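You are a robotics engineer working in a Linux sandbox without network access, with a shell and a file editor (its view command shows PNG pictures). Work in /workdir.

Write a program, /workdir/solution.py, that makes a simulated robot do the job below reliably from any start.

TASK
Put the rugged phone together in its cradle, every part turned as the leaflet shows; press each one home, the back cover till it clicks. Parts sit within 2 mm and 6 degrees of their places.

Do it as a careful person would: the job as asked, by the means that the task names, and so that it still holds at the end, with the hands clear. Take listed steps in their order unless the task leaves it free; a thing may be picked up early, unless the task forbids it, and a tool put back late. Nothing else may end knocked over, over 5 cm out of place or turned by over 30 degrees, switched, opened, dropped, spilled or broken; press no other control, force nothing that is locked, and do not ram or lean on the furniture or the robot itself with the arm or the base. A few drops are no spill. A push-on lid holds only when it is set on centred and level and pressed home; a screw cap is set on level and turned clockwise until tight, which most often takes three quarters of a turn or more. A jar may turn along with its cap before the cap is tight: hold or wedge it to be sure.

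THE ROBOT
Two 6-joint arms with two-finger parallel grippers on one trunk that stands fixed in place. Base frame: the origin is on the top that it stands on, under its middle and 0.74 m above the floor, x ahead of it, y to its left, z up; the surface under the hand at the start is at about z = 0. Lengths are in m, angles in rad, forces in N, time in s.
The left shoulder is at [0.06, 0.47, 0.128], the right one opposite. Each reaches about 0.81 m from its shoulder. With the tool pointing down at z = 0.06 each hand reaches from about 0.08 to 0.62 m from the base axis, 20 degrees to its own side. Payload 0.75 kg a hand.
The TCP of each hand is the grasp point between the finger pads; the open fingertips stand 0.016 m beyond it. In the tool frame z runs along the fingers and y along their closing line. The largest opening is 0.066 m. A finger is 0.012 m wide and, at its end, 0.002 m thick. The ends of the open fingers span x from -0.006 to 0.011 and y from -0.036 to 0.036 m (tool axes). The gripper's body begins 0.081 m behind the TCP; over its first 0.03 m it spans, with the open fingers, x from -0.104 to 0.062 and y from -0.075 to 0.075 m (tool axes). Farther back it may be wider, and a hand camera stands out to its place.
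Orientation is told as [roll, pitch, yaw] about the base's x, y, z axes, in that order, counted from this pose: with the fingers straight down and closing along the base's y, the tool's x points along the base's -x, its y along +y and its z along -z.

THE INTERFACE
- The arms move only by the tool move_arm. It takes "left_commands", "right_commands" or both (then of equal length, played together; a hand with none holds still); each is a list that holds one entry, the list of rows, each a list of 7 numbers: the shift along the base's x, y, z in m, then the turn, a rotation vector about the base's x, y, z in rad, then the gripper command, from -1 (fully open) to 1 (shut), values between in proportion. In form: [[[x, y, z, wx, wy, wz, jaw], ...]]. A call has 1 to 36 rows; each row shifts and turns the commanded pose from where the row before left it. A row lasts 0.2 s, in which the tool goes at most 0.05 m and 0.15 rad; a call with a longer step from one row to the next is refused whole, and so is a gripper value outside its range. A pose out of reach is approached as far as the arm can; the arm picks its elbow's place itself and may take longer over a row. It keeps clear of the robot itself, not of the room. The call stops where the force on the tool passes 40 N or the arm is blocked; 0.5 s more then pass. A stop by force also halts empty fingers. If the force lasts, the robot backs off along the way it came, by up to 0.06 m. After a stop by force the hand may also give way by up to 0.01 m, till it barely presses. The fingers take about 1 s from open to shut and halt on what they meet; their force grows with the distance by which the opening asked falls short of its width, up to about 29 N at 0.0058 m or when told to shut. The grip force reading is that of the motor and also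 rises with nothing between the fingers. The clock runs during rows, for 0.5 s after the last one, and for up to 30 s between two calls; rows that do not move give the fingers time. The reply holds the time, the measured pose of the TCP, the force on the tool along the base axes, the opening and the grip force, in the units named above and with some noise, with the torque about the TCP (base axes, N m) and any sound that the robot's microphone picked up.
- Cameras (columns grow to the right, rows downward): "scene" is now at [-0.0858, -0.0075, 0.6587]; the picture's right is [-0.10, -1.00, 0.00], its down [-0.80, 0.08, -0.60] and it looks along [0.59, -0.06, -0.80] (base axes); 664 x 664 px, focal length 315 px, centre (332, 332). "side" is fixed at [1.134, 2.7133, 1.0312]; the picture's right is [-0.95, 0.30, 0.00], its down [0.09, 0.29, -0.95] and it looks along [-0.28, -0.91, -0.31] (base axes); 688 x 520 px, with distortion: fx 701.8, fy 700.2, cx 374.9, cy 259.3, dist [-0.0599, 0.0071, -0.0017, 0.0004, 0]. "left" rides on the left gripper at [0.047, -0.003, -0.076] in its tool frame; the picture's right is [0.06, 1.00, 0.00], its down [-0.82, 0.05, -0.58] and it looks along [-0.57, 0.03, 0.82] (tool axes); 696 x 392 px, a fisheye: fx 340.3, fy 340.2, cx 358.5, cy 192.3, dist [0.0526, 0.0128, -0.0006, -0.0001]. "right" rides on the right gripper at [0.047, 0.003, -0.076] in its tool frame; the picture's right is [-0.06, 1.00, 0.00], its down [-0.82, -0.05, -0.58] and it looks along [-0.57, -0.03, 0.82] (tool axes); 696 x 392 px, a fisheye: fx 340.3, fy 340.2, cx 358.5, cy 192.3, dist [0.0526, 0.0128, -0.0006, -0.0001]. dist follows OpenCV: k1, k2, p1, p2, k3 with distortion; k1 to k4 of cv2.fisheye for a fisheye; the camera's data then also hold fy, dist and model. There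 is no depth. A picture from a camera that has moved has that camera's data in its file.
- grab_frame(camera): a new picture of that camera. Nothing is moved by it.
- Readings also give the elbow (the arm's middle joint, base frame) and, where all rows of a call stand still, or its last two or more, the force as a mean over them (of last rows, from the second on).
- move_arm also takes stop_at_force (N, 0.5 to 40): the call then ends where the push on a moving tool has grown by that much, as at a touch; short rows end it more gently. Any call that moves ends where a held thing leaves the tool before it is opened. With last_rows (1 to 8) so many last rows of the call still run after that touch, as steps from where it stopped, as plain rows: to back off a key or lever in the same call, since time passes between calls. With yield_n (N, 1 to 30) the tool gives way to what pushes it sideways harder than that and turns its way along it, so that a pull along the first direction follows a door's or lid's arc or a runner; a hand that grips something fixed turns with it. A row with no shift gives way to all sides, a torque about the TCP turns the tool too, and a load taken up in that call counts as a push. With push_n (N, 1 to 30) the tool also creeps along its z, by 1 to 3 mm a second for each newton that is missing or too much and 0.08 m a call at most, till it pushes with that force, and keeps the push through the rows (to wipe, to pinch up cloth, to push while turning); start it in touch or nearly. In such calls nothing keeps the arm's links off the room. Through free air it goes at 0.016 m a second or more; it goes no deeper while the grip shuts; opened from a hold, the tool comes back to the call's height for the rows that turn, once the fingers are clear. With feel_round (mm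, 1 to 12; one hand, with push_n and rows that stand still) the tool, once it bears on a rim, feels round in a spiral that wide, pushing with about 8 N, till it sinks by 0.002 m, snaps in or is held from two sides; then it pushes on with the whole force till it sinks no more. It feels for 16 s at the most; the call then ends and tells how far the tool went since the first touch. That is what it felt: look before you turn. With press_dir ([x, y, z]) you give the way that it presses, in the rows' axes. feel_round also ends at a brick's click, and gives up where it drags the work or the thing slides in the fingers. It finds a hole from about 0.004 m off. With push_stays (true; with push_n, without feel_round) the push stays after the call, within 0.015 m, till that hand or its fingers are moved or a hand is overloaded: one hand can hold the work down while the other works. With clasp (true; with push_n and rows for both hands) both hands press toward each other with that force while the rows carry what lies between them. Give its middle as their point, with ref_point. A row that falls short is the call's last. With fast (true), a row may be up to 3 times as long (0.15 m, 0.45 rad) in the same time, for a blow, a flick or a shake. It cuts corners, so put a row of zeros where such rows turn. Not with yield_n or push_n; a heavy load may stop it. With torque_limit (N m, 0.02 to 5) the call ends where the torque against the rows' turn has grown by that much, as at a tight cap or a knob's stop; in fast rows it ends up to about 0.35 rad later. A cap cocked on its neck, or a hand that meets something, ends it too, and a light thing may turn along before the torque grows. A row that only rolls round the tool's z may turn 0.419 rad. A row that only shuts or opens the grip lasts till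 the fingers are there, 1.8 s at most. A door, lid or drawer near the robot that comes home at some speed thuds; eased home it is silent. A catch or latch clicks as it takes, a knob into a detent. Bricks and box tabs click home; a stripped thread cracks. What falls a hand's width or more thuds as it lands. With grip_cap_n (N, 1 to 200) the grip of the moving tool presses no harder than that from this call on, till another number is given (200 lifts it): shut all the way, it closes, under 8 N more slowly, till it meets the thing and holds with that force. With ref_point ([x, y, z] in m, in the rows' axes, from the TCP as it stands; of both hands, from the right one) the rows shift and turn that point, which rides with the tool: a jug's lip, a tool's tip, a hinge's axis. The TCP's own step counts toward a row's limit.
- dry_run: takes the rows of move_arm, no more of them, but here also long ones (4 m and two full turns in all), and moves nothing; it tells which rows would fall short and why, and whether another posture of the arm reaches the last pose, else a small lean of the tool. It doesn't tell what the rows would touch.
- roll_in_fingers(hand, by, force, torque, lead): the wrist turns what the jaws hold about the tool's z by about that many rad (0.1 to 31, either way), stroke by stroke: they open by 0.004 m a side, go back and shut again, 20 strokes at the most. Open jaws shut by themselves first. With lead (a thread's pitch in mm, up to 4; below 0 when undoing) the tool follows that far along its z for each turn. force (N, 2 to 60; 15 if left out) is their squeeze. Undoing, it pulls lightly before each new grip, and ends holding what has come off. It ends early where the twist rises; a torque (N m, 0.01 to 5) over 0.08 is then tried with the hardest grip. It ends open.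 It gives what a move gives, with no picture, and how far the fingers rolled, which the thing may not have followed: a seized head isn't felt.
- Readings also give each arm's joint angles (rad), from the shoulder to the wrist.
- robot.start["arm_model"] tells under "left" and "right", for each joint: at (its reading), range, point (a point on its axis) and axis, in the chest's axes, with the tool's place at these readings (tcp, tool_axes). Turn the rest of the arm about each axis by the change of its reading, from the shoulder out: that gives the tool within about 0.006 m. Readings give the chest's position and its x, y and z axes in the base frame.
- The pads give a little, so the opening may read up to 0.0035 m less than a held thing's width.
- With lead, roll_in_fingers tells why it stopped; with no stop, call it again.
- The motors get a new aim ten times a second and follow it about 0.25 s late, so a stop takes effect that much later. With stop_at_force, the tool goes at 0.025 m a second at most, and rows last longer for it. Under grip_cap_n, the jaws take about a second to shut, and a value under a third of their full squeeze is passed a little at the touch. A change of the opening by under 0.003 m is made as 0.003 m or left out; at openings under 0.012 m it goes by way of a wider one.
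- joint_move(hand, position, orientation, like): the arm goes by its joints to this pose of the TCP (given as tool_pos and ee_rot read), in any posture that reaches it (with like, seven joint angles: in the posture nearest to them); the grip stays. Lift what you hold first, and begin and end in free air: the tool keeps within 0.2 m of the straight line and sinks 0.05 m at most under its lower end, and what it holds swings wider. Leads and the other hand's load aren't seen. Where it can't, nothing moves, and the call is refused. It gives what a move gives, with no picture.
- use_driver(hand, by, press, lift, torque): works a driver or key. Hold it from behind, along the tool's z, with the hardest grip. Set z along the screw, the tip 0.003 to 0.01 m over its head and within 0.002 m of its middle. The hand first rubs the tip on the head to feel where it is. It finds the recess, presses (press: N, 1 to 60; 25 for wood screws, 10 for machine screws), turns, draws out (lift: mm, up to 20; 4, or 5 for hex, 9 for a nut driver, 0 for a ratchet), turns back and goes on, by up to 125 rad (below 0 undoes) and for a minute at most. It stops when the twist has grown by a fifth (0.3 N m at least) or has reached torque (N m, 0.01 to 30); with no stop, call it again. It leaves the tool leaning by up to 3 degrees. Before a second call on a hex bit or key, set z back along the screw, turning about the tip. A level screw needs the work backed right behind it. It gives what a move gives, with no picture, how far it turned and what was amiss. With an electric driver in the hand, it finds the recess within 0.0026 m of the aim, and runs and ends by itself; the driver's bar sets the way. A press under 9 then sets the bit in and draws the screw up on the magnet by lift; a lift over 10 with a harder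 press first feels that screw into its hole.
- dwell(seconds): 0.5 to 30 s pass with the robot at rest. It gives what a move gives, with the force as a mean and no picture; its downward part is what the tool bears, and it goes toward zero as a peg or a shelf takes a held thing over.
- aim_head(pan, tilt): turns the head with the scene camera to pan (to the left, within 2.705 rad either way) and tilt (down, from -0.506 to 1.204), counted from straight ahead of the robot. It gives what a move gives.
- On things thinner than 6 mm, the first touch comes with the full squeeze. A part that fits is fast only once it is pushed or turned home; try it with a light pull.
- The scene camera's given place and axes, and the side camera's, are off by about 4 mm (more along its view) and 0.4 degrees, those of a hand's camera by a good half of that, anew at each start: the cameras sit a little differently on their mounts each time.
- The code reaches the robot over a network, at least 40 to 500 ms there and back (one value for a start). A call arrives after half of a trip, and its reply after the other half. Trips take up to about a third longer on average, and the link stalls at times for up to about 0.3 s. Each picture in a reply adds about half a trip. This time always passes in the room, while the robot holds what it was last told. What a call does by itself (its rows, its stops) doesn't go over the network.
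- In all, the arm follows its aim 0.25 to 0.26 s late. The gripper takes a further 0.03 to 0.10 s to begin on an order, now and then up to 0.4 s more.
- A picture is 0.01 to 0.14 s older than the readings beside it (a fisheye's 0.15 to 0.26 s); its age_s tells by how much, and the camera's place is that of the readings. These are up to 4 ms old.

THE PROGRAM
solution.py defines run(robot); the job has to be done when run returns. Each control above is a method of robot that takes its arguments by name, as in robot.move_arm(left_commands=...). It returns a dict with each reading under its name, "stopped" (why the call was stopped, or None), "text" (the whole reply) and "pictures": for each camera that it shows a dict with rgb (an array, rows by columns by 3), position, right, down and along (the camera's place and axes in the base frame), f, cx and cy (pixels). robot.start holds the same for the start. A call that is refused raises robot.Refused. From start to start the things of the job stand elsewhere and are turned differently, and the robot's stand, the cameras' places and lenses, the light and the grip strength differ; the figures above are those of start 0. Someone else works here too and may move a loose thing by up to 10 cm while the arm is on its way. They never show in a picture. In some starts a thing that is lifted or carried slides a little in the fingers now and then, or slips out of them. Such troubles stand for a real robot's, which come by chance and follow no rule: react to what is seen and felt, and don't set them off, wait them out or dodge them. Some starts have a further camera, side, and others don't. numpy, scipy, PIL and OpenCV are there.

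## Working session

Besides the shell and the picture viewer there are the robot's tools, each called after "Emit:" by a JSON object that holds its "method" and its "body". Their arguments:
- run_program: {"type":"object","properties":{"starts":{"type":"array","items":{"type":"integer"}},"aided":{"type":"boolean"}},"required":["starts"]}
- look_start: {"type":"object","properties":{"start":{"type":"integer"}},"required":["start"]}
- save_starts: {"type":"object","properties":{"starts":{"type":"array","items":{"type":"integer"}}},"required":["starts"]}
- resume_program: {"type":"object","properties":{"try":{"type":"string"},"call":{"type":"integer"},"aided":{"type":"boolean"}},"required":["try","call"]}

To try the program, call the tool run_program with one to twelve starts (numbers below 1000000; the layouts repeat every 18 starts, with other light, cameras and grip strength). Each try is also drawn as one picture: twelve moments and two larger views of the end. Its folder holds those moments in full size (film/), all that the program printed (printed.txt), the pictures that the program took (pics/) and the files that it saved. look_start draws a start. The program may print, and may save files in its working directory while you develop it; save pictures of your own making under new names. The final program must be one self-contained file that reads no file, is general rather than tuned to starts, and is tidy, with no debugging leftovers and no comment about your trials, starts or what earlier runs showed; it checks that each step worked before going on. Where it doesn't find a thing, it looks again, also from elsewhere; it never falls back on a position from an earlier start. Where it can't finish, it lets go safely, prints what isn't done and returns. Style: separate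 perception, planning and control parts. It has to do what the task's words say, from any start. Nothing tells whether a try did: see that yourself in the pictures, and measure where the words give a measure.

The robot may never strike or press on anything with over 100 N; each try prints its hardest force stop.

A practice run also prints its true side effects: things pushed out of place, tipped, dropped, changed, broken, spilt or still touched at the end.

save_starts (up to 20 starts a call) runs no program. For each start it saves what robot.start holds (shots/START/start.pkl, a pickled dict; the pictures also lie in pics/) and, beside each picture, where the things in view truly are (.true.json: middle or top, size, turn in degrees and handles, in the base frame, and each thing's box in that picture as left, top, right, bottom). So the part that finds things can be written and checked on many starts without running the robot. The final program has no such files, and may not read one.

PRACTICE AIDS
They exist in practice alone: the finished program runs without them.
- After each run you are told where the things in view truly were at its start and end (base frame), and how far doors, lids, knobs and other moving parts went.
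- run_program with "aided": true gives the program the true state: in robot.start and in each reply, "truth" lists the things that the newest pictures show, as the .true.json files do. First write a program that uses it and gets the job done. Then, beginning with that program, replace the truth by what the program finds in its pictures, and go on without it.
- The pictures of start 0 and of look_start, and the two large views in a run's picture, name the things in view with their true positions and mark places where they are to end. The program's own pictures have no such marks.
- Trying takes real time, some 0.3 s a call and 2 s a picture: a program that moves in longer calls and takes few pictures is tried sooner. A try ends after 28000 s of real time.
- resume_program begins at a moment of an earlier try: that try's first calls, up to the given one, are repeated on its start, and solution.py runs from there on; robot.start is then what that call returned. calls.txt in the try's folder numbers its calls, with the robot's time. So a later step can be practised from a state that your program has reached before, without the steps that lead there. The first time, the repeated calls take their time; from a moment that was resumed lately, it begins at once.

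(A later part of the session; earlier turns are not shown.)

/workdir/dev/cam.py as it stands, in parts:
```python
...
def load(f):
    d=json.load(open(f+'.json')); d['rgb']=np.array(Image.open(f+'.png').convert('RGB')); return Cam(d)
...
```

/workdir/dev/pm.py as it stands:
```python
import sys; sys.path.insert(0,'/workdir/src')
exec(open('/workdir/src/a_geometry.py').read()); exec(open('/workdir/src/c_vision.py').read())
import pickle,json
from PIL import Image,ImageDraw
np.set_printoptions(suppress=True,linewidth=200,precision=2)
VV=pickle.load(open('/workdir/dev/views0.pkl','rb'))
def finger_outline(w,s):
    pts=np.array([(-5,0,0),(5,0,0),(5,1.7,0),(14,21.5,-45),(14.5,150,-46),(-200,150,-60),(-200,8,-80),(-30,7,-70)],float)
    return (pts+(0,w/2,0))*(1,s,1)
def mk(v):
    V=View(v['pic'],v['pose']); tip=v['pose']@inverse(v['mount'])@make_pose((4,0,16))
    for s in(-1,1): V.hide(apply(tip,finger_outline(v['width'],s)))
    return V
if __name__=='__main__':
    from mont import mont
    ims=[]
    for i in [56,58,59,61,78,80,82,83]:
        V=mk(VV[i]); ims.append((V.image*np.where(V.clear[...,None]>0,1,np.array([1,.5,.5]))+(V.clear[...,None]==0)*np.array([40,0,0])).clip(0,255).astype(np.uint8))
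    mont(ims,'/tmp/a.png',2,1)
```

```bash
cd /workdir && cat dev/fing2.py dev/cal2.py dev/xlib.py dev/ctl.py dev/t1.py dev/mont.py dev/cam.py
```

```text
from fing import *
def fmodel(P,w):
    xa,xb,d0,t,a1,b1,a2,b2=P; X=[];T=[];O=[]
    for s in(-1,1):
        for A,B,o,n,m in[((xa,d0,16),(xb,d0,16),(0,-1,0),6,(.2,.8)),((xa,d0+t,16),(xa+a1*24,d0+t+b1*24,-8),(1,0,0),14,(.1,1)),((xb,d0,16),(xb-a2*24,d0+b2*24,-8),(-1,0,0),14,(.1,1))]:
            A=np.array(A,float);B=np.array(B,float); f=np.array([1,s,1]); off=np.array([0,s*w/2,0])
            for k in np.linspace(*m,n): X.append((A+(B-A)*k)*f+off); T.append((B-A)*f/np.linalg.norm(B-A)); O.append(np.array(o)*f)
    return np.array(X),np.array(T),np.array(O,float)
def mv(c,x):
    c=copy.copy(c); c.p=c.p+x[:3]; c.R=rot(np.array(x[3:6])/100)@c.R; return c
def meas(c,M,rng):
    X,T,O=M
    p=c.proj(X); t=c.proj(X+T*.1)-p; t/=np.linalg.norm(t,axis=1)[:,None]; n=np.c_[t[:,1],-t[:,0]]
    n*=np.sign(((c.proj(X+O*.1)-p)*n).sum(1))[:,None]
    s=np.arange(-rng-4,rng+4.01,.25); a=np.array([-1.,0,1])
    q=p[:,None,None]+n[:,None,None]*s[None,:,None,None]+t[:,None,None]*a[None,None,:,None]
    im=c.rgb.max(2).astype(np.float32)
    prof=map_coordinates(im,[q[...,1],q[...,0]],order=1).mean(2)
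    sc=gaussian_filter1d(prof,3,axis=1,order=1)*4; sc[:,:16]=0; sc[:,-16:]=0
    sc*=np.roll(prof,12,1)<75
    i=sc.argmax(1); r=np.arange(len(i)); y0,y1,y2=sc[r,i-1],sc[r,i],sc[r,np.minimum(i+1,len(s)-1)]
    d=s[i]+.25*.5*(y0-y2)/(y0-2*y1+y2-1e-9)
    return p+n*d[:,None],n,(y1>6)&(i>16)&(i<len(s)-17)
def fitm(v,P,x,rngs):
    for rng in rngs:
        Ms=[fmodel(P,w) for c,w in v]; m=[meas(mv(c,x),M,rng) for (c,w),M in zip(v,Ms)]
        f=lambda x: np.concatenate([((mv(c,x).proj(M[0][ok])-q[ok])*n[ok]).sum(1) for (c,w),M,(q,n,ok) in zip(v,Ms,m)]+[x[:3]*.1,x[3:]*1.5])
        r=least_squares(f,x,loss='cauchy',f_scale=rng/5); x=r.x
    return x,np.median(abs(r.fun))
if __name__=='__main__':
  P=np.array([5,-5,0,1.5,.2,.45,.2,0.])
  x=np.array([-1.2,-2.5,0,0,0,0]); v=G['006_start0','left'][:4]
  for rng in(14,10,6,4,3,2):
    m=[meas(mv(c,x),fmodel(P,w),rng) for c,w in v]
    f=lambda y: np.concatenate([((mv(c,y[8:]).proj(fmodel(y[:8],w)[0][ok])-q[ok])*n[ok]).sum(1) for (c,w),(q,n,ok) in zip(v,m)]+[y[8:11]*.1,y[11:]*1.5,[y[0]+y[1]]])
    r=least_squares(f,np.r_[P,x],loss='cauchy',f_scale=rng/5); P,x=r.x[:8],r.x[8:]; print(P,x,np.median(abs(r.fun)))
  keys=list(G); GV={k:G[k][:5] for k in keys}
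  Xs={k:fitm(GV[k],P,np.zeros(6),(20,12,6,3,2))[0] for k in keys}
  for it in range(3):
    ks=keys[:4]; m={k:[meas(mv(c,Xs[k]),fmodel(P,w),2) for c,w in GV[k]] for k in ks}
    f=lambda y: np.concatenate([((mv(c,y[8+6*j:]).proj(fmodel(y[:8],w)[0][ok])-q[ok])*n[ok]).sum(1) for j,k in enumerate(ks) for (c,w),(q,n,ok) in zip(GV[k],m[k])]+[y[8:]*np.tile([.1,.1,.1,1.5,1.5,1.5],4),[10*(y[0]+y[1])]])
    r=least_squares(f,np.concatenate([P]+[Xs[k] for k in ks]),loss='cauchy',f_scale=.4); P=r.x[:8]
    for j,k in enumerate(ks): Xs[k]=r.x[8+6*j:][:6]
    print(np.round(P,3).tolist(),np.median(abs(r.fun)))
  for k in keys:
    Xs[k],e=fitm(GV[k],P,Xs[k],(3,2)); print(k,Xs[k],round(e,2))
  for h in('left','right'): A=np.array([Xs[k,h] for k in range(18)]); print(h,A.mean(0),A.std(0))
  pickle.dump((P,Xs,NOM),open('fing.pkl','wb'))
import sys; sys.path.insert(0,'/workdir/src')
from a_geometry import *
import pickle,copy,json
from cam import Cam
import ba
from xlib import rpy2R
np.set_printoptions(suppress=True,linewidth=200,precision=2)
P,_=pickle.load(open('ba.pkl','rb')); FP,Xs,NOM=pickle.load(open('fing.pkl','rb'))
def skew(v): return np.array([[0,-v[2],v[1]],[v[2],0,-v[0]],[-v[1],v[0],0]])
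def setpose(c,T): c=copy.copy(c); c.p=T[:3,3]; c.R=T[:3,:3]; return c
def fitview(c,T0,cov,rngs):
    T=T0; W0=np.linalg.inv(cov)
    for rng in rngs:
        cc=setpose(c,T); M=ba.model(P,cc.p); q,n,ok=ba.measure(cc,M,rng); ok&=np.isin(M[3],('bar','frame','pad','crease') if rng<5 else ['bar','frame'])
        X,q,n=M[0][ok],q[ok],n[ok]
        for it in range(5):
            res=lambda T:((setpose(c,T).proj(X)-q)*n).sum(1)
            r=res(T); Jm=np.stack([(res(nudged(T,e))-r)/e.max() for e in np.diag([.01]*3+[1e-4]*3)],1)
            w=1/(1+(r/(rng/5))**2)/(rng/2.5)**2
            H=Jm.T@(Jm*w[:,None]); g=Jm.T@(w*r)
            T=nudged(T,np.linalg.solve(H+W0,-g-W0@step_between(T0,T)))
    return T,H,g,np.median(abs(r)),ok.sum()
class Cal:
    def __init__(s,chain,base,mount,sig):
        s.c=chain; s.base=base; s.mount=mount; s.sig=np.array(sig); s.x=np.zeros(len(sig)); s.cov=np.diag(s.sig**2); s.V=[]
    def cam(s,q,x=None):
        x=s.x if x is None else x
        tool,ax,pt=s.c.forward(q)
        g=np.array([0,0,-1.]); com=[(pt[1]+pt[2])/2,(pt[2]+pt[4])/2,(pt[4]+tool[:3,3])/2]; ms=[.5,.4,.6]
        tau=np.array([sum(m*ax[j]@np.cross(cm-pt[j],g) for k,(m,cm) in enumerate(zip(ms,com)) if k>=[0,0,1,2,2,2][j]) for j in range(6)])/500
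        dq=x[:6]+x[6:12]*tau+x[24:30]*np.sin(q-s.c.rest)+x[30:36]*(np.cos(q-s.c.rest)-1)
        tool,ax,pt=s.c.forward(q+dq)
        L=x[36]*(pt[2]-pt[1])+x[37]*(pt[4]-pt[2])
        return nudged(s.base,x[12:18])@shifted(tool,*L)@nudged(s.mount,x[18:24])
    def jac(s,q):
        T=s.cam(q); return T,np.stack([step_between(T,s.cam(q,s.x+e))/1e-5 for e in np.eye(len(s.x))*1e-5],1)
    def noise(s,Jm): return Jm[:,:6]@Jm[:,:6].T*0.0007**2+spread(.1,.02)
    def predict(s,q):
        T,Jm=s.jac(q); return T,Jm@s.cov@Jm.T+s.noise(Jm)
    def fit(s,its=3):
        for it in range(its):
            A=np.diag(1/s.sig**2); b=-s.x/s.sig**2; s.chi=[]
            for q,T,H,g in s.V:
                Tp,Jm=s.jac(q); N=s.noise(Jm); K=np.linalg.inv(np.eye(6)+H@N); W=K@H; d=step_between(Tp,T); gg=K@(H@d-g)
                chi=gg@np.linalg.pinv(W,1e-12)@gg; s.chi.append(chi)
                A+=Jm.T@W@Jm; b+=Jm.T@gg
            s.cov=np.linalg.inv(A); s.x=s.x+s.cov@b
def sig(sag=0,harm=0,link=0,tilt=0.0,mt=.5): return [.05]*6+[1e-9,sag+1e-9,sag+1e-9,sag*3+1e-9,sag*3+1e-9,1e-9]+[8,8,1,tilt+1e-9,tilt+1e-9,.03]+[mt]*3+[.005]*3+[harm+1e-9]*12+[link+1e-9]*2
if __name__=='__main__':
  out={}
  for run in('006_start0','006_start6'):
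    L=pickle.load(open('../runs/%s/log.pkl'%run,'rb')); st=pickle.load(open('../shots/%s/start.pkl'%run.split('start')[1],'rb'))
    org=[t for t in json.load(open('../shots/%s/pics/000_scene.true.json'%run.split('start')[1]))['things'] if t['name']=='phone frame'][0]['centre']
    base=inverse(level_pose(org[0]*1000,org[1]*1000,0,-np.pi/2))
    for h in('left','right'):
        ch=Chain(st['arm_model'][h],np.array(st['chest position'])); V=[]
        for tag,rep in L:
            if tag[0]=='snap':
                if tag[1]==h and tag[2]=='cal': V.append((Cam(rep['pictures'][h]),ch.solve(make_pose(1000*np.array(last[h+'_tool_pos']),rpy2R(last[h+'_ee_rot'])),np.array(last[h+'_joint angles'])[ch.JOINTS])))
            else: last=rep
        x=Xs[run,h]; mount=nudged(make_pose(*NOM[h]),np.r_[x[:3]+(4,0,0),x[3:]/100])
        C=Cal(ch,base,mount,sig(.02,.01,.005,.005,1))
        old=pickle.load(open('cal1.pkl','rb'))[run,h][2][13]; T13=base@make_pose(old.p*1000,old.R)
        order=[13,11,14,0,9,10,8,12,7,6,5,1,4,3,2]
        for k,i in enumerate(order):
            c,q=V[i]; T0,cov=C.predict(q)
            T,H,g,e,n=fitview(c,T13 if k==0 else T0,cov*2,(8,4,2.5,2)); C.V.append((q,T,H,g)); C.fit(2)
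            if k: print(run,h,i,'e%.2f n%d'%(e,n),step_between(T0,T)*[1,1,1,57,57,57],np.sqrt(np.diag(cov))*[1,1,1,57,57,57])
        for k,i in enumerate(order):
            c,q=V[i]; T0,cov=C.predict(q); T,H,g,e,n=fitview(c,T0,cov*2,(3,2,2)); C.V[k]=(q,T,H,g)
        C.fit(); print(np.array(C.chi)); print(C.x/C.sig)
        out[run,h]=(ch,base,mount,C.V,order,V)
  pickle.dump(out,open('cal2.pkl','wb'))
import numpy as np, pickle, time
from scipy.spatial.transform import Rotation as Rot
R0=np.diag([-1.,1,-1])
def rpy2R(r): return Rot.from_euler('xyz',r).as_matrix()@R0
def R2rpy(R): return Rot.from_matrix(R@R0.T).as_euler('xyz')
class X:
    def __init__(s,robot):
        s.r=robot; s.last=robot.start; s.log=[]; s.jaw={'left':-1.,'right':-1.}
    def pose(s,h): return np.array(s.last[h+'_tool_pos']), rpy2R(s.last[h+'_ee_rot'])
    def rec(s,tag,rep):
        if 'left_tool_pos' in rep: s.last=rep
        s.log.append((tag,rep)); return rep
    def rows(s,h,rows,**k):
        rep=s.r.move_arm(**{h+'_commands':[[list(map(float,r)) for r in rows]]},**k)
        return s.rec(('rows',h,rows,k),rep)
    def rel(s,h,d,w=(0,0,0),step=0.03,astep=0.12,hold=0,**k):
        d=np.array(d,float); w=np.array(w,float)
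        n=int(max(1,np.ceil(np.linalg.norm(d)/step),np.ceil(np.linalg.norm(w)/astep)))
        rows=[list(d/n)+list(w/n)+[s.jaw[h]]]*n+[[0]*6+[s.jaw[h]]]*hold
        for i in range(0,len(rows),36): rep=s.rows(h,rows[i:i+36],**k)
        return rep
    def go(s,h,p,rpy,**k):
        p0,Ra=s.pose(h)
        return s.rel(h,np.array(p)-p0,Rot.from_matrix(rpy2R(rpy)@Ra.T).as_rotvec(),**k)
    def snap(s,cam,tag=''):
        rep=s.r.grab_frame(camera=cam)
        return s.rec(('snap',cam,tag),rep)
    def show(s,h,tag=''):
        l=s.last
        print(tag,'t',l['time'],h,l[h+'_tool_pos'],l[h+'_ee_rot'],'F',l[h+'_force'],'w',l[h+'_grip_width'],l[h+'_finger_force'],l['stopped'])
    def save(s,n='log.pkl'): pickle.dump(s.log,open(n,'wb'))
class Ctl:
    def __init__(s,x,h):
        s.x=x; s.h=h; s.K=Kin(x.r.start,h); s.d=np.array([4.3,12,8,2,2,4])/1000; s.e=np.zeros(6)
    def q(s):
        p,R=s.x.pose(s.h); return s.K.ik(p,R,np.array(s.x.last[s.h+'_joint angles'])[J])
    def go(s,p,R,step=0.025,astep=0.12,hold=0,jaw=None,**k):
        if jaw is not None: s.x.jaw[s.h]=jaw
        q=s.q(); p0,Ra=s.K.fk(q); w=Rot.from_matrix(R@Ra.T).as_rotvec(); p=np.array(p)
        n=int(max(1,np.ceil(np.linalg.norm(p-p0)/step),np.ceil(np.linalg.norm(w)/astep)))
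        pc,Rc=s.K.fk(q+s.e); rows=[]; qa=q.copy(); qd=q; e0=s.e.copy()
        for i in range(1,n+1):
            qd=s.K.ik(p0+(p-p0)*i/n,rot(w*i/n)@Ra,qd)
            mv=abs(qd-qa)>0.0004
            s.e=np.where(mv,np.sign(qd-qa)*s.d,s.e); qa=np.where(mv,qd,qa)
            p1,R1=s.K.fk(qa+s.e)
            rows.append(list(p1-pc)+list(Rot.from_matrix(R1@Rc.T).as_rotvec())+[s.x.jaw[s.h]]); pc,Rc=p1,R1
        rows+=[[0]*6+[s.x.jaw[s.h]]]*hold
        for i in range(0,len(rows),36): rep=s.x.rows(s.h,rows[i:i+36],**k)
        q1=s.q(); qc=qa+s.e
        s.e=np.where(abs(q1-q)>0.0025,s.e,np.clip(qc-q1,-s.d,s.d))
        s.info=(np.round((qa-q)*1000,1),np.round((q1-q)*1000,1),np.round(e0*1000))
        return rep
from lib import *
import pm
VS=[]
for v in pm.VV:
    if v['tag'][:1]==('finger',) and v['tag'][1]>-1: continue
    V=View(v['pic'],shifted(v['pose'],z=-2.6)); V.clear=pm.mk(v).clear; VS.append((V,v['start']))
TR={k:truth(k) for k in(0,6)}
for part in PARTS:
    cols=[[] for s in part.shapes]; S=[];O={};L=[]
    for V,k in VS:
        T=TR[k][part.name]; p=apply(T,(0,0,part.body.top)); d=V.position-p
        if np.linalg.norm(d)**2/d[2]>330 or not V.shows(V.project(p+np.array([[a,b,0] for a in(-6,6) for b in(-6,6)]))).all(): continue
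        im,seen=V.flatten(T@make_pose((0,0,part.body.top)),part.size[:2]+2,2); h,w=seen.shape; x,y=np.meshgrid((np.arange(w)-w//2)/2,(np.arange(h)-h//2)/2); lab=np.full(x.shape,-1); mat=mat_colour(V.image[::3,::3])
        for i,s in enumerate(part.shapes):
            u,v=abs(x-s.x)/s.length,abs(y-s.y)/s.width; lab[(np.hypot(u,v) if s.round else np.maximum(u,v))<.5]=i
        for i in range(len(cols)):
            m=(lab==i)&seen
            if m.sum()>4: cols[i].append(np.median(np.log(im[m]+12)-np.log(mat+12),0))
        t=time.time(); sc,P=search(V,part,p,(12,12),T[2,3]); dt=time.time()-t
        L.append(search.last); S.append((sc,*(P[:2,3]-T[:2,3]),np.degrees(wrapped(yaw_of(P)-yaw_of(T),2*np.pi/(part.symmetry or 1e9)))))
        if len(S)%3==0:
          for q in PARTS:
            if q is not part and .5<q.size[:2].prod()/part.size[:2].prod()<2.1: O.setdefault(q.name,[]).append(search(V,q,p,(12,12),T[2,3])[0]-sc)
    S=np.array(S); print(part.name,len(S),'%.2fs'%dt,'score',np.percentile(S[:,0],[0,10,50]),np.min(L,0),'err',abs(S[:,1:]).max(0),{k:round(max(v),2) for k,v in O.items() if max(v)>-.15})
import sys
from PIL import Image, ImageDraw
def mont(files,out,cols=2,scale=1.0,rot=True,crop=None):
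    ims=[]
    for f in files:
        im=Image.open(f).convert('RGB') if isinstance(f,str) else Image.fromarray(f)
        if crop: im=im.crop(crop)
        if rot: im=im.rotate(180)
        if scale!=1: im=im.resize((int(im.width*scale),int(im.height*scale)),Image.BICUBIC)
        if isinstance(f,str): ImageDraw.Draw(im).text((3,3),f.split('/')[-1],fill=(255,255,0))
        ims.append(im)
    w=max(i.width for i in ims); h=max(i.height for i in ims)
    W=Image.new('RGB',(w*cols,h*((len(ims)+cols-1)//cols)))
    for k,i in enumerate(ims): W.paste(i,((k%cols)*w,(k//cols)*h))
    W.save(out)
if __name__=='__main__':
    mont(sys.argv[4:],sys.argv[1],int(sys.argv[2]),float(sys.argv[3]))
import numpy as np, cv2, json
from PIL import Image
class Cam:
    def __init__(s,d):
        s.p=np.array(d['position'],float); R=np.array([d['right'],d['down'],d['along']],float).T
        u,_,v=np.linalg.svd(R); s.R=u@v
        s.fx=d['f']; s.fy=d.get('fy',d['f']); s.cx=d['cx']; s.cy=d['cy']; s.model=d.get('model','pin'); s.k=np.array(d.get('dist',[0,0,0,0]),float)
        s.rgb=d.get('rgb')
    def proj(s,P):
        q=(np.asarray(P,float)-s.p)@s.R
        x,y,z=q[...,0],q[...,1],q[...,2]
        if s.model=='fisheye':
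            r=np.hypot(x,y)+1e-12; t=np.arctan2(r,z); t2=t*t; k=s.k
            d=t*(1+t2*(k[0]+t2*(k[1]+t2*(k[2]+t2*k[3]))))/r
            return np.stack([s.fx*x*d+s.cx,s.fy*y*d+s.cy],-1)
        return np.stack([s.fx*x/z+s.cx,s.fy*y/z+s.cy],-1)
    def ray(s,uv):
        uv=np.asarray(uv,float); x=(uv[...,0]-s.cx)/s.fx; y=(uv[...,1]-s.cy)/s.fy
        if s.model=='fisheye':
            d=np.hypot(x,y)+1e-12; t=d.copy(); k=s.k
            for _ in range(10):
                t2=t*t; t=d/(1+t2*(k[0]+t2*(k[1]+t2*(k[2]+t2*k[3]))))
            v=np.stack([x/d*np.sin(t),y/d*np.sin(t),np.cos(t)],-1)
        else:
            v=np.stack([x,y,np.ones_like(x)],-1); v/=np.linalg.norm(v,axis=-1,keepdims=True)
        return v@s.R.T
    def onz(s,uv,z):
        v=s.ray(uv); return s.p+v*((z-s.p[2])/v[...,2])[...,None]
def load(f):
    d=json.load(open(f+'.json')); d['rgb']=np.array(Image.open(f+'.png').convert('RGB')); return Cam(d)
def tri(cams,uvs):
    A=np.zeros((3,3)); b=np.zeros(3)
    for c,uv in zip(cams,uvs):
        v=c.ray(np.array(uv,float)); M=np.eye(3)-np.outer(v,v); A+=M; b+=M@c.p
    return np.linalg.solve(A,b)
def warp(c,o,ex,ey,w,h,interp=cv2.INTER_CUBIC):
    j,i=np.meshgrid(np.arange(w),np.arange(h))
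    P=np.array(o)+j[...,None]*np.array(ex)+i[...,None]*np.array(ey)
    uv=c.proj(P).astype(np.float32)
    return cv2.remap(c.rgb,uv[...,0],uv[...,1],interp)
```

View /workdir/start0/pics/000_scene.png

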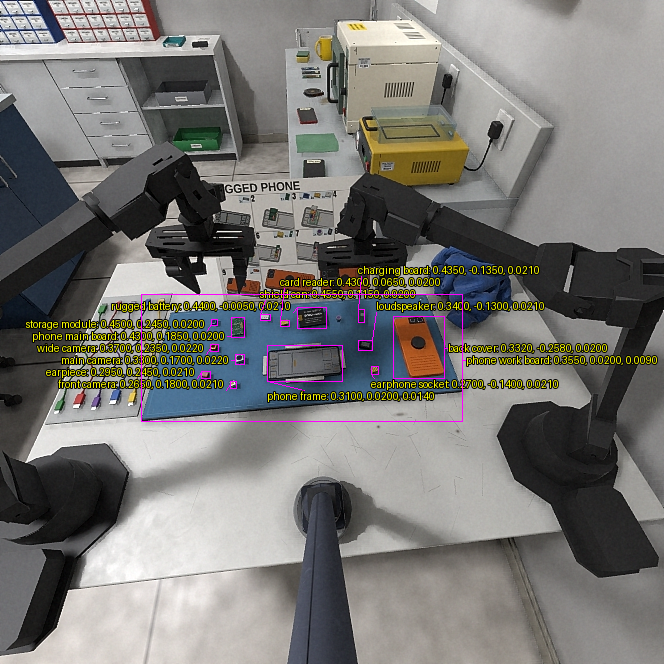

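```bash
cd /workdir && python3 -c "
import json
d=json.load(open('shots/0/pics/000_scene.true.json'))
for t in d['things']: print({k:v for k,v in t.items() if k!='box'})
print({k:v for k,v in d.items() if k!='things'})
import pickle
s=pickle.load(open('shots/0/start.pkl','rb'))
print(s.keys()); print(s['arm_model']['left']); print({k:v for k,v in s['pictures']['scene'].items() if k!='rgb'}); print({k:v for k,v in s['pictures']['left'].items() if k!='rgb'})
"; cd dev; python3 pm.py; cat fing.py | head -30
```

```text
{'name': 'phone main board', 'centre': [0.43, 0.185, 0.02], 'size': [0.029, 0.056, 0.005], 'yaw': -82.0, 'tilt': 0, 'foot_top_z': [0.017, 0.022]}
{'name': 'earpiece', 'centre': [0.295, 0.245, 0.021], 'size': [0.012, 0.015, 0.008], 'yaw': -15.0, 'tilt': 0, 'foot_top_z': [0.017, 0.025]}
{'name': 'earphone socket', 'centre': [0.27, -0.14, 0.021], 'size': [0.014, 0.012, 0.008], 'yaw': -76.0, 'tilt': 0, 'foot_top_z': [0.017, 0.025]}
{'name': 'loudspeaker', 'centre': [0.34, -0.13, 0.021], 'size': [0.018, 0.03, 0.008], 'yaw': -20.0, 'tilt': 0, 'foot_top_z': [0.017, 0.026]}
{'name': 'coin motor', 'centre': [0.43, -0.075, 0.021], 'size': [0.013, 0.013, 0.008], 'yaw': -90.0, 'tilt': 0, 'foot_top_z': [0.017, 0.025]}
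{'name': 'rugged battery', 'centre': [0.44, -0.005, 0.021], 'size': [0.068, 0.056, 0.008], 'yaw': -85.0, 'tilt': 0, 'foot_top_z': [0.017, 0.026]}
{'name': 'shield can', 'centre': [0.455, 0.115, 0.02], 'size': [0.02, 0.017, 0.005], 'yaw': -100.0, 'tilt': 0, 'foot_top_z': [0.017, 0.022]}
{'name': 'card reader', 'centre': [0.43, 0.065, 0.02], 'size': [0.019, 0.013, 0.005], 'yaw': -78.0, 'tilt': 0, 'foot_top_z': [0.017, 0.022]}
{'name': 'storage module', 'centre': [0.45, 0.245, 0.02], 'size': [0.016, 0.012, 0.005], 'yaw': -10.0, 'tilt': 0, 'foot_top_z': [0.017, 0.022]}
{'name': 'main camera', 'centre': [0.33, 0.17, 0.022], 'size': [0.017, 0.017, 0.01], 'yaw': -75.0, 'tilt': 0, 'foot_top_z': [0.017, 0.027]}
{'name': 'wide camera', 'centre': [0.37, 0.235, 0.022], 'size': [0.014, 0.014, 0.01], 'yaw': -102.0, 'tilt': 0, 'foot_top_z': [0.017, 0.027]}
{'name': 'front camera', 'centre': [0.265, 0.18, 0.021], 'size': [0.011, 0.011, 0.008], 'yaw': -70.0, 'tilt': 0, 'foot_top_z': [0.017, 0.025]}
{'name': 'charging board', 'centre': [0.435, -0.135, 0.021], 'size': [0.014, 0.042, 0.007], 'yaw': -100.0, 'tilt': 0, 'foot_top_z': [0.017, 0.024]}
{'name': 'back cover', 'centre': [0.332, -0.258, 0.02], 'size': [0.172, 0.082, 0.02], 'yaw': -179.0, 'tilt': 0, 'foot_top_z': [0.01, 0.03]}
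{'name': 'phone frame', 'centre': [0.31, 0.02, 0.014], 'size': [0.172, 0.082, 0.008], 'yaw': -90.0, 'tilt': 0, 'foot_top_z': [0.01, 0.018]}
{'name': 'phone work board', 'centre': [0.355, 0.02, 0.009], 'size': [0.7, 0.3, 0.017], 'yaw': -90.0, 'tilt': 0, 'foot_top_z': [0.0, 0.017]}
{'time_s': 0.0}
dict_keys(['stopped', 'text', 'time', 'left_tool_pos', 'left_ee_rot', 'left_force', 'left_ft_torque', 'left_grip_width', 'left_finger_force', 'left_joint angles', 'left_elbow', 'right_tool_pos', 'right_ee_rot', 'right_force', 'right_ft_torque', 'right_grip_width', 'right_finger_force', 'right_joint angles', 'right_elbow', 'chest position', 'chest axes', 'head pan, tilt', 'pictures', 'arm_model'])
{'at': [0.88855, 0.21904, 0.0, 1.14686, 0.00052, 1.79769, 0.88331], 'range': [[-3.05433, 3.05433], [-1.81514, 1.22173], [0.0, 0.0], [0.03491, 3.10669], [-3.05433, 3.05433], [-1.8326, 2.19911], [-3.05433, 3.05433]], 'point': [[0.06, 0.47, -0.048], [0.06, 0.47, 0.0], [0.06, 0.47, 0.0], [0.1378, 0.3743, 0.2799], [0.2612, 0.2223, 0.3206], [0.323, 0.1463, 0.3409], [0.3215, 0.1481, 0.2362]], 'axis': [[0.0, 0.0, -1.0], [0.7761, 0.6306, 0.0], [0.0, 0.0, 0.0], [0.7761, 0.6306, 0.0], [-0.6174, 0.7599, -0.2034], [0.7762, 0.6305, -0.0005], [0.0143, -0.0168, 0.9998]], 'slides': [False, False, False, False, False, False, False], 'tcp': [0.3202, 0.1497, 0.1412], 'tool_axes': [[-0.9999, 0.0045, 0.0136], [0.0047, 0.9998, 0.0168], [-0.0135, 0.0168, -0.9998]]}
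{'position': array([-0.0858, -0.0075,  0.6587]), 'right': array([-0.0994, -0.9951,  0.    ]), 'down': array([-0.7983,  0.0797, -0.597 ]), 'along': array([ 0.5941, -0.0593, -0.8022]), 'f': 315.4, 'cx': 332.0, 'cy': 332.0, 'age_s': 0.028}
{'position': array([0.2735, 0.1463, 0.3465]), 'right': array([-0.0543,  0.9984,  0.0184]), 'down': array([0.8242, 0.0344, 0.5653]), 'along': array([ 0.5638,  0.0458, -0.8247]), 'f': 340.3, 'cx': 358.5, 'cy': 192.3, 'fy': 340.2, 'dist': array([ 0.0526,  0.0128, -0.0006, -0.0001]), 'model': 'fisheye', 'age_s': 0.209}
import pickle,numpy as np,copy
from cam import *
from xlib import *
from kin import *
from scipy.optimize import least_squares
from scipy.ndimage import map_coordinates, gaussian_filter1d
np.set_printoptions(suppress=True,linewidth=200,precision=2)
def toolcam(d,l,h):
    c=Cam(d); R=rpy2R(l[h+'_ee_rot']); p=np.array(l[h+'_tool_pos']); c.p=R.T@(c.p-p)*1000; c.R=R.T@c.R; return c
G={}
for run in('006_start0','006_start6'):
  L=pickle.load(open('../runs/%s/log.pkl'%run,'rb'))
  for tag,rep in L:
    if tag[0]=='snap':
        h=tag[1]
        if tag[2]!='cal': G.setdefault((run,h),[]).append((toolcam(rep['pictures'][h],last,h),last[h+'_grip_width']*1000))
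    else: last=rep
for k in range(18):
    s=pickle.load(open('../shots/%d/start.pkl'%k,'rb'))
    for h in('left','right'): G[k,h]=[(toolcam(s['pictures'][h],s,h),s[h+'_grip_width']*1000)]
NOM={}
for h in('left','right'):
    cs=[G[k,h][0][0] for k in range(18)]; NOM[h]=(np.mean([c.p for c in cs],0),Rot.from_matrix([c.R for c in cs]).mean().as_matrix()); print(h,NOM[h])
for (k,h),v in G.items():
    for c,w in v: c.p,c.R=NOM[h]
if __name__=='__main__':
  c=G['006_start0','left'][0][0]
  for uv in[(256.9,121.2),(259.6,149.2),(476.2,133.5),(469.2,161.5)]: print(c.onz(uv,16.))
  for k in range(18):
    o=[]
```

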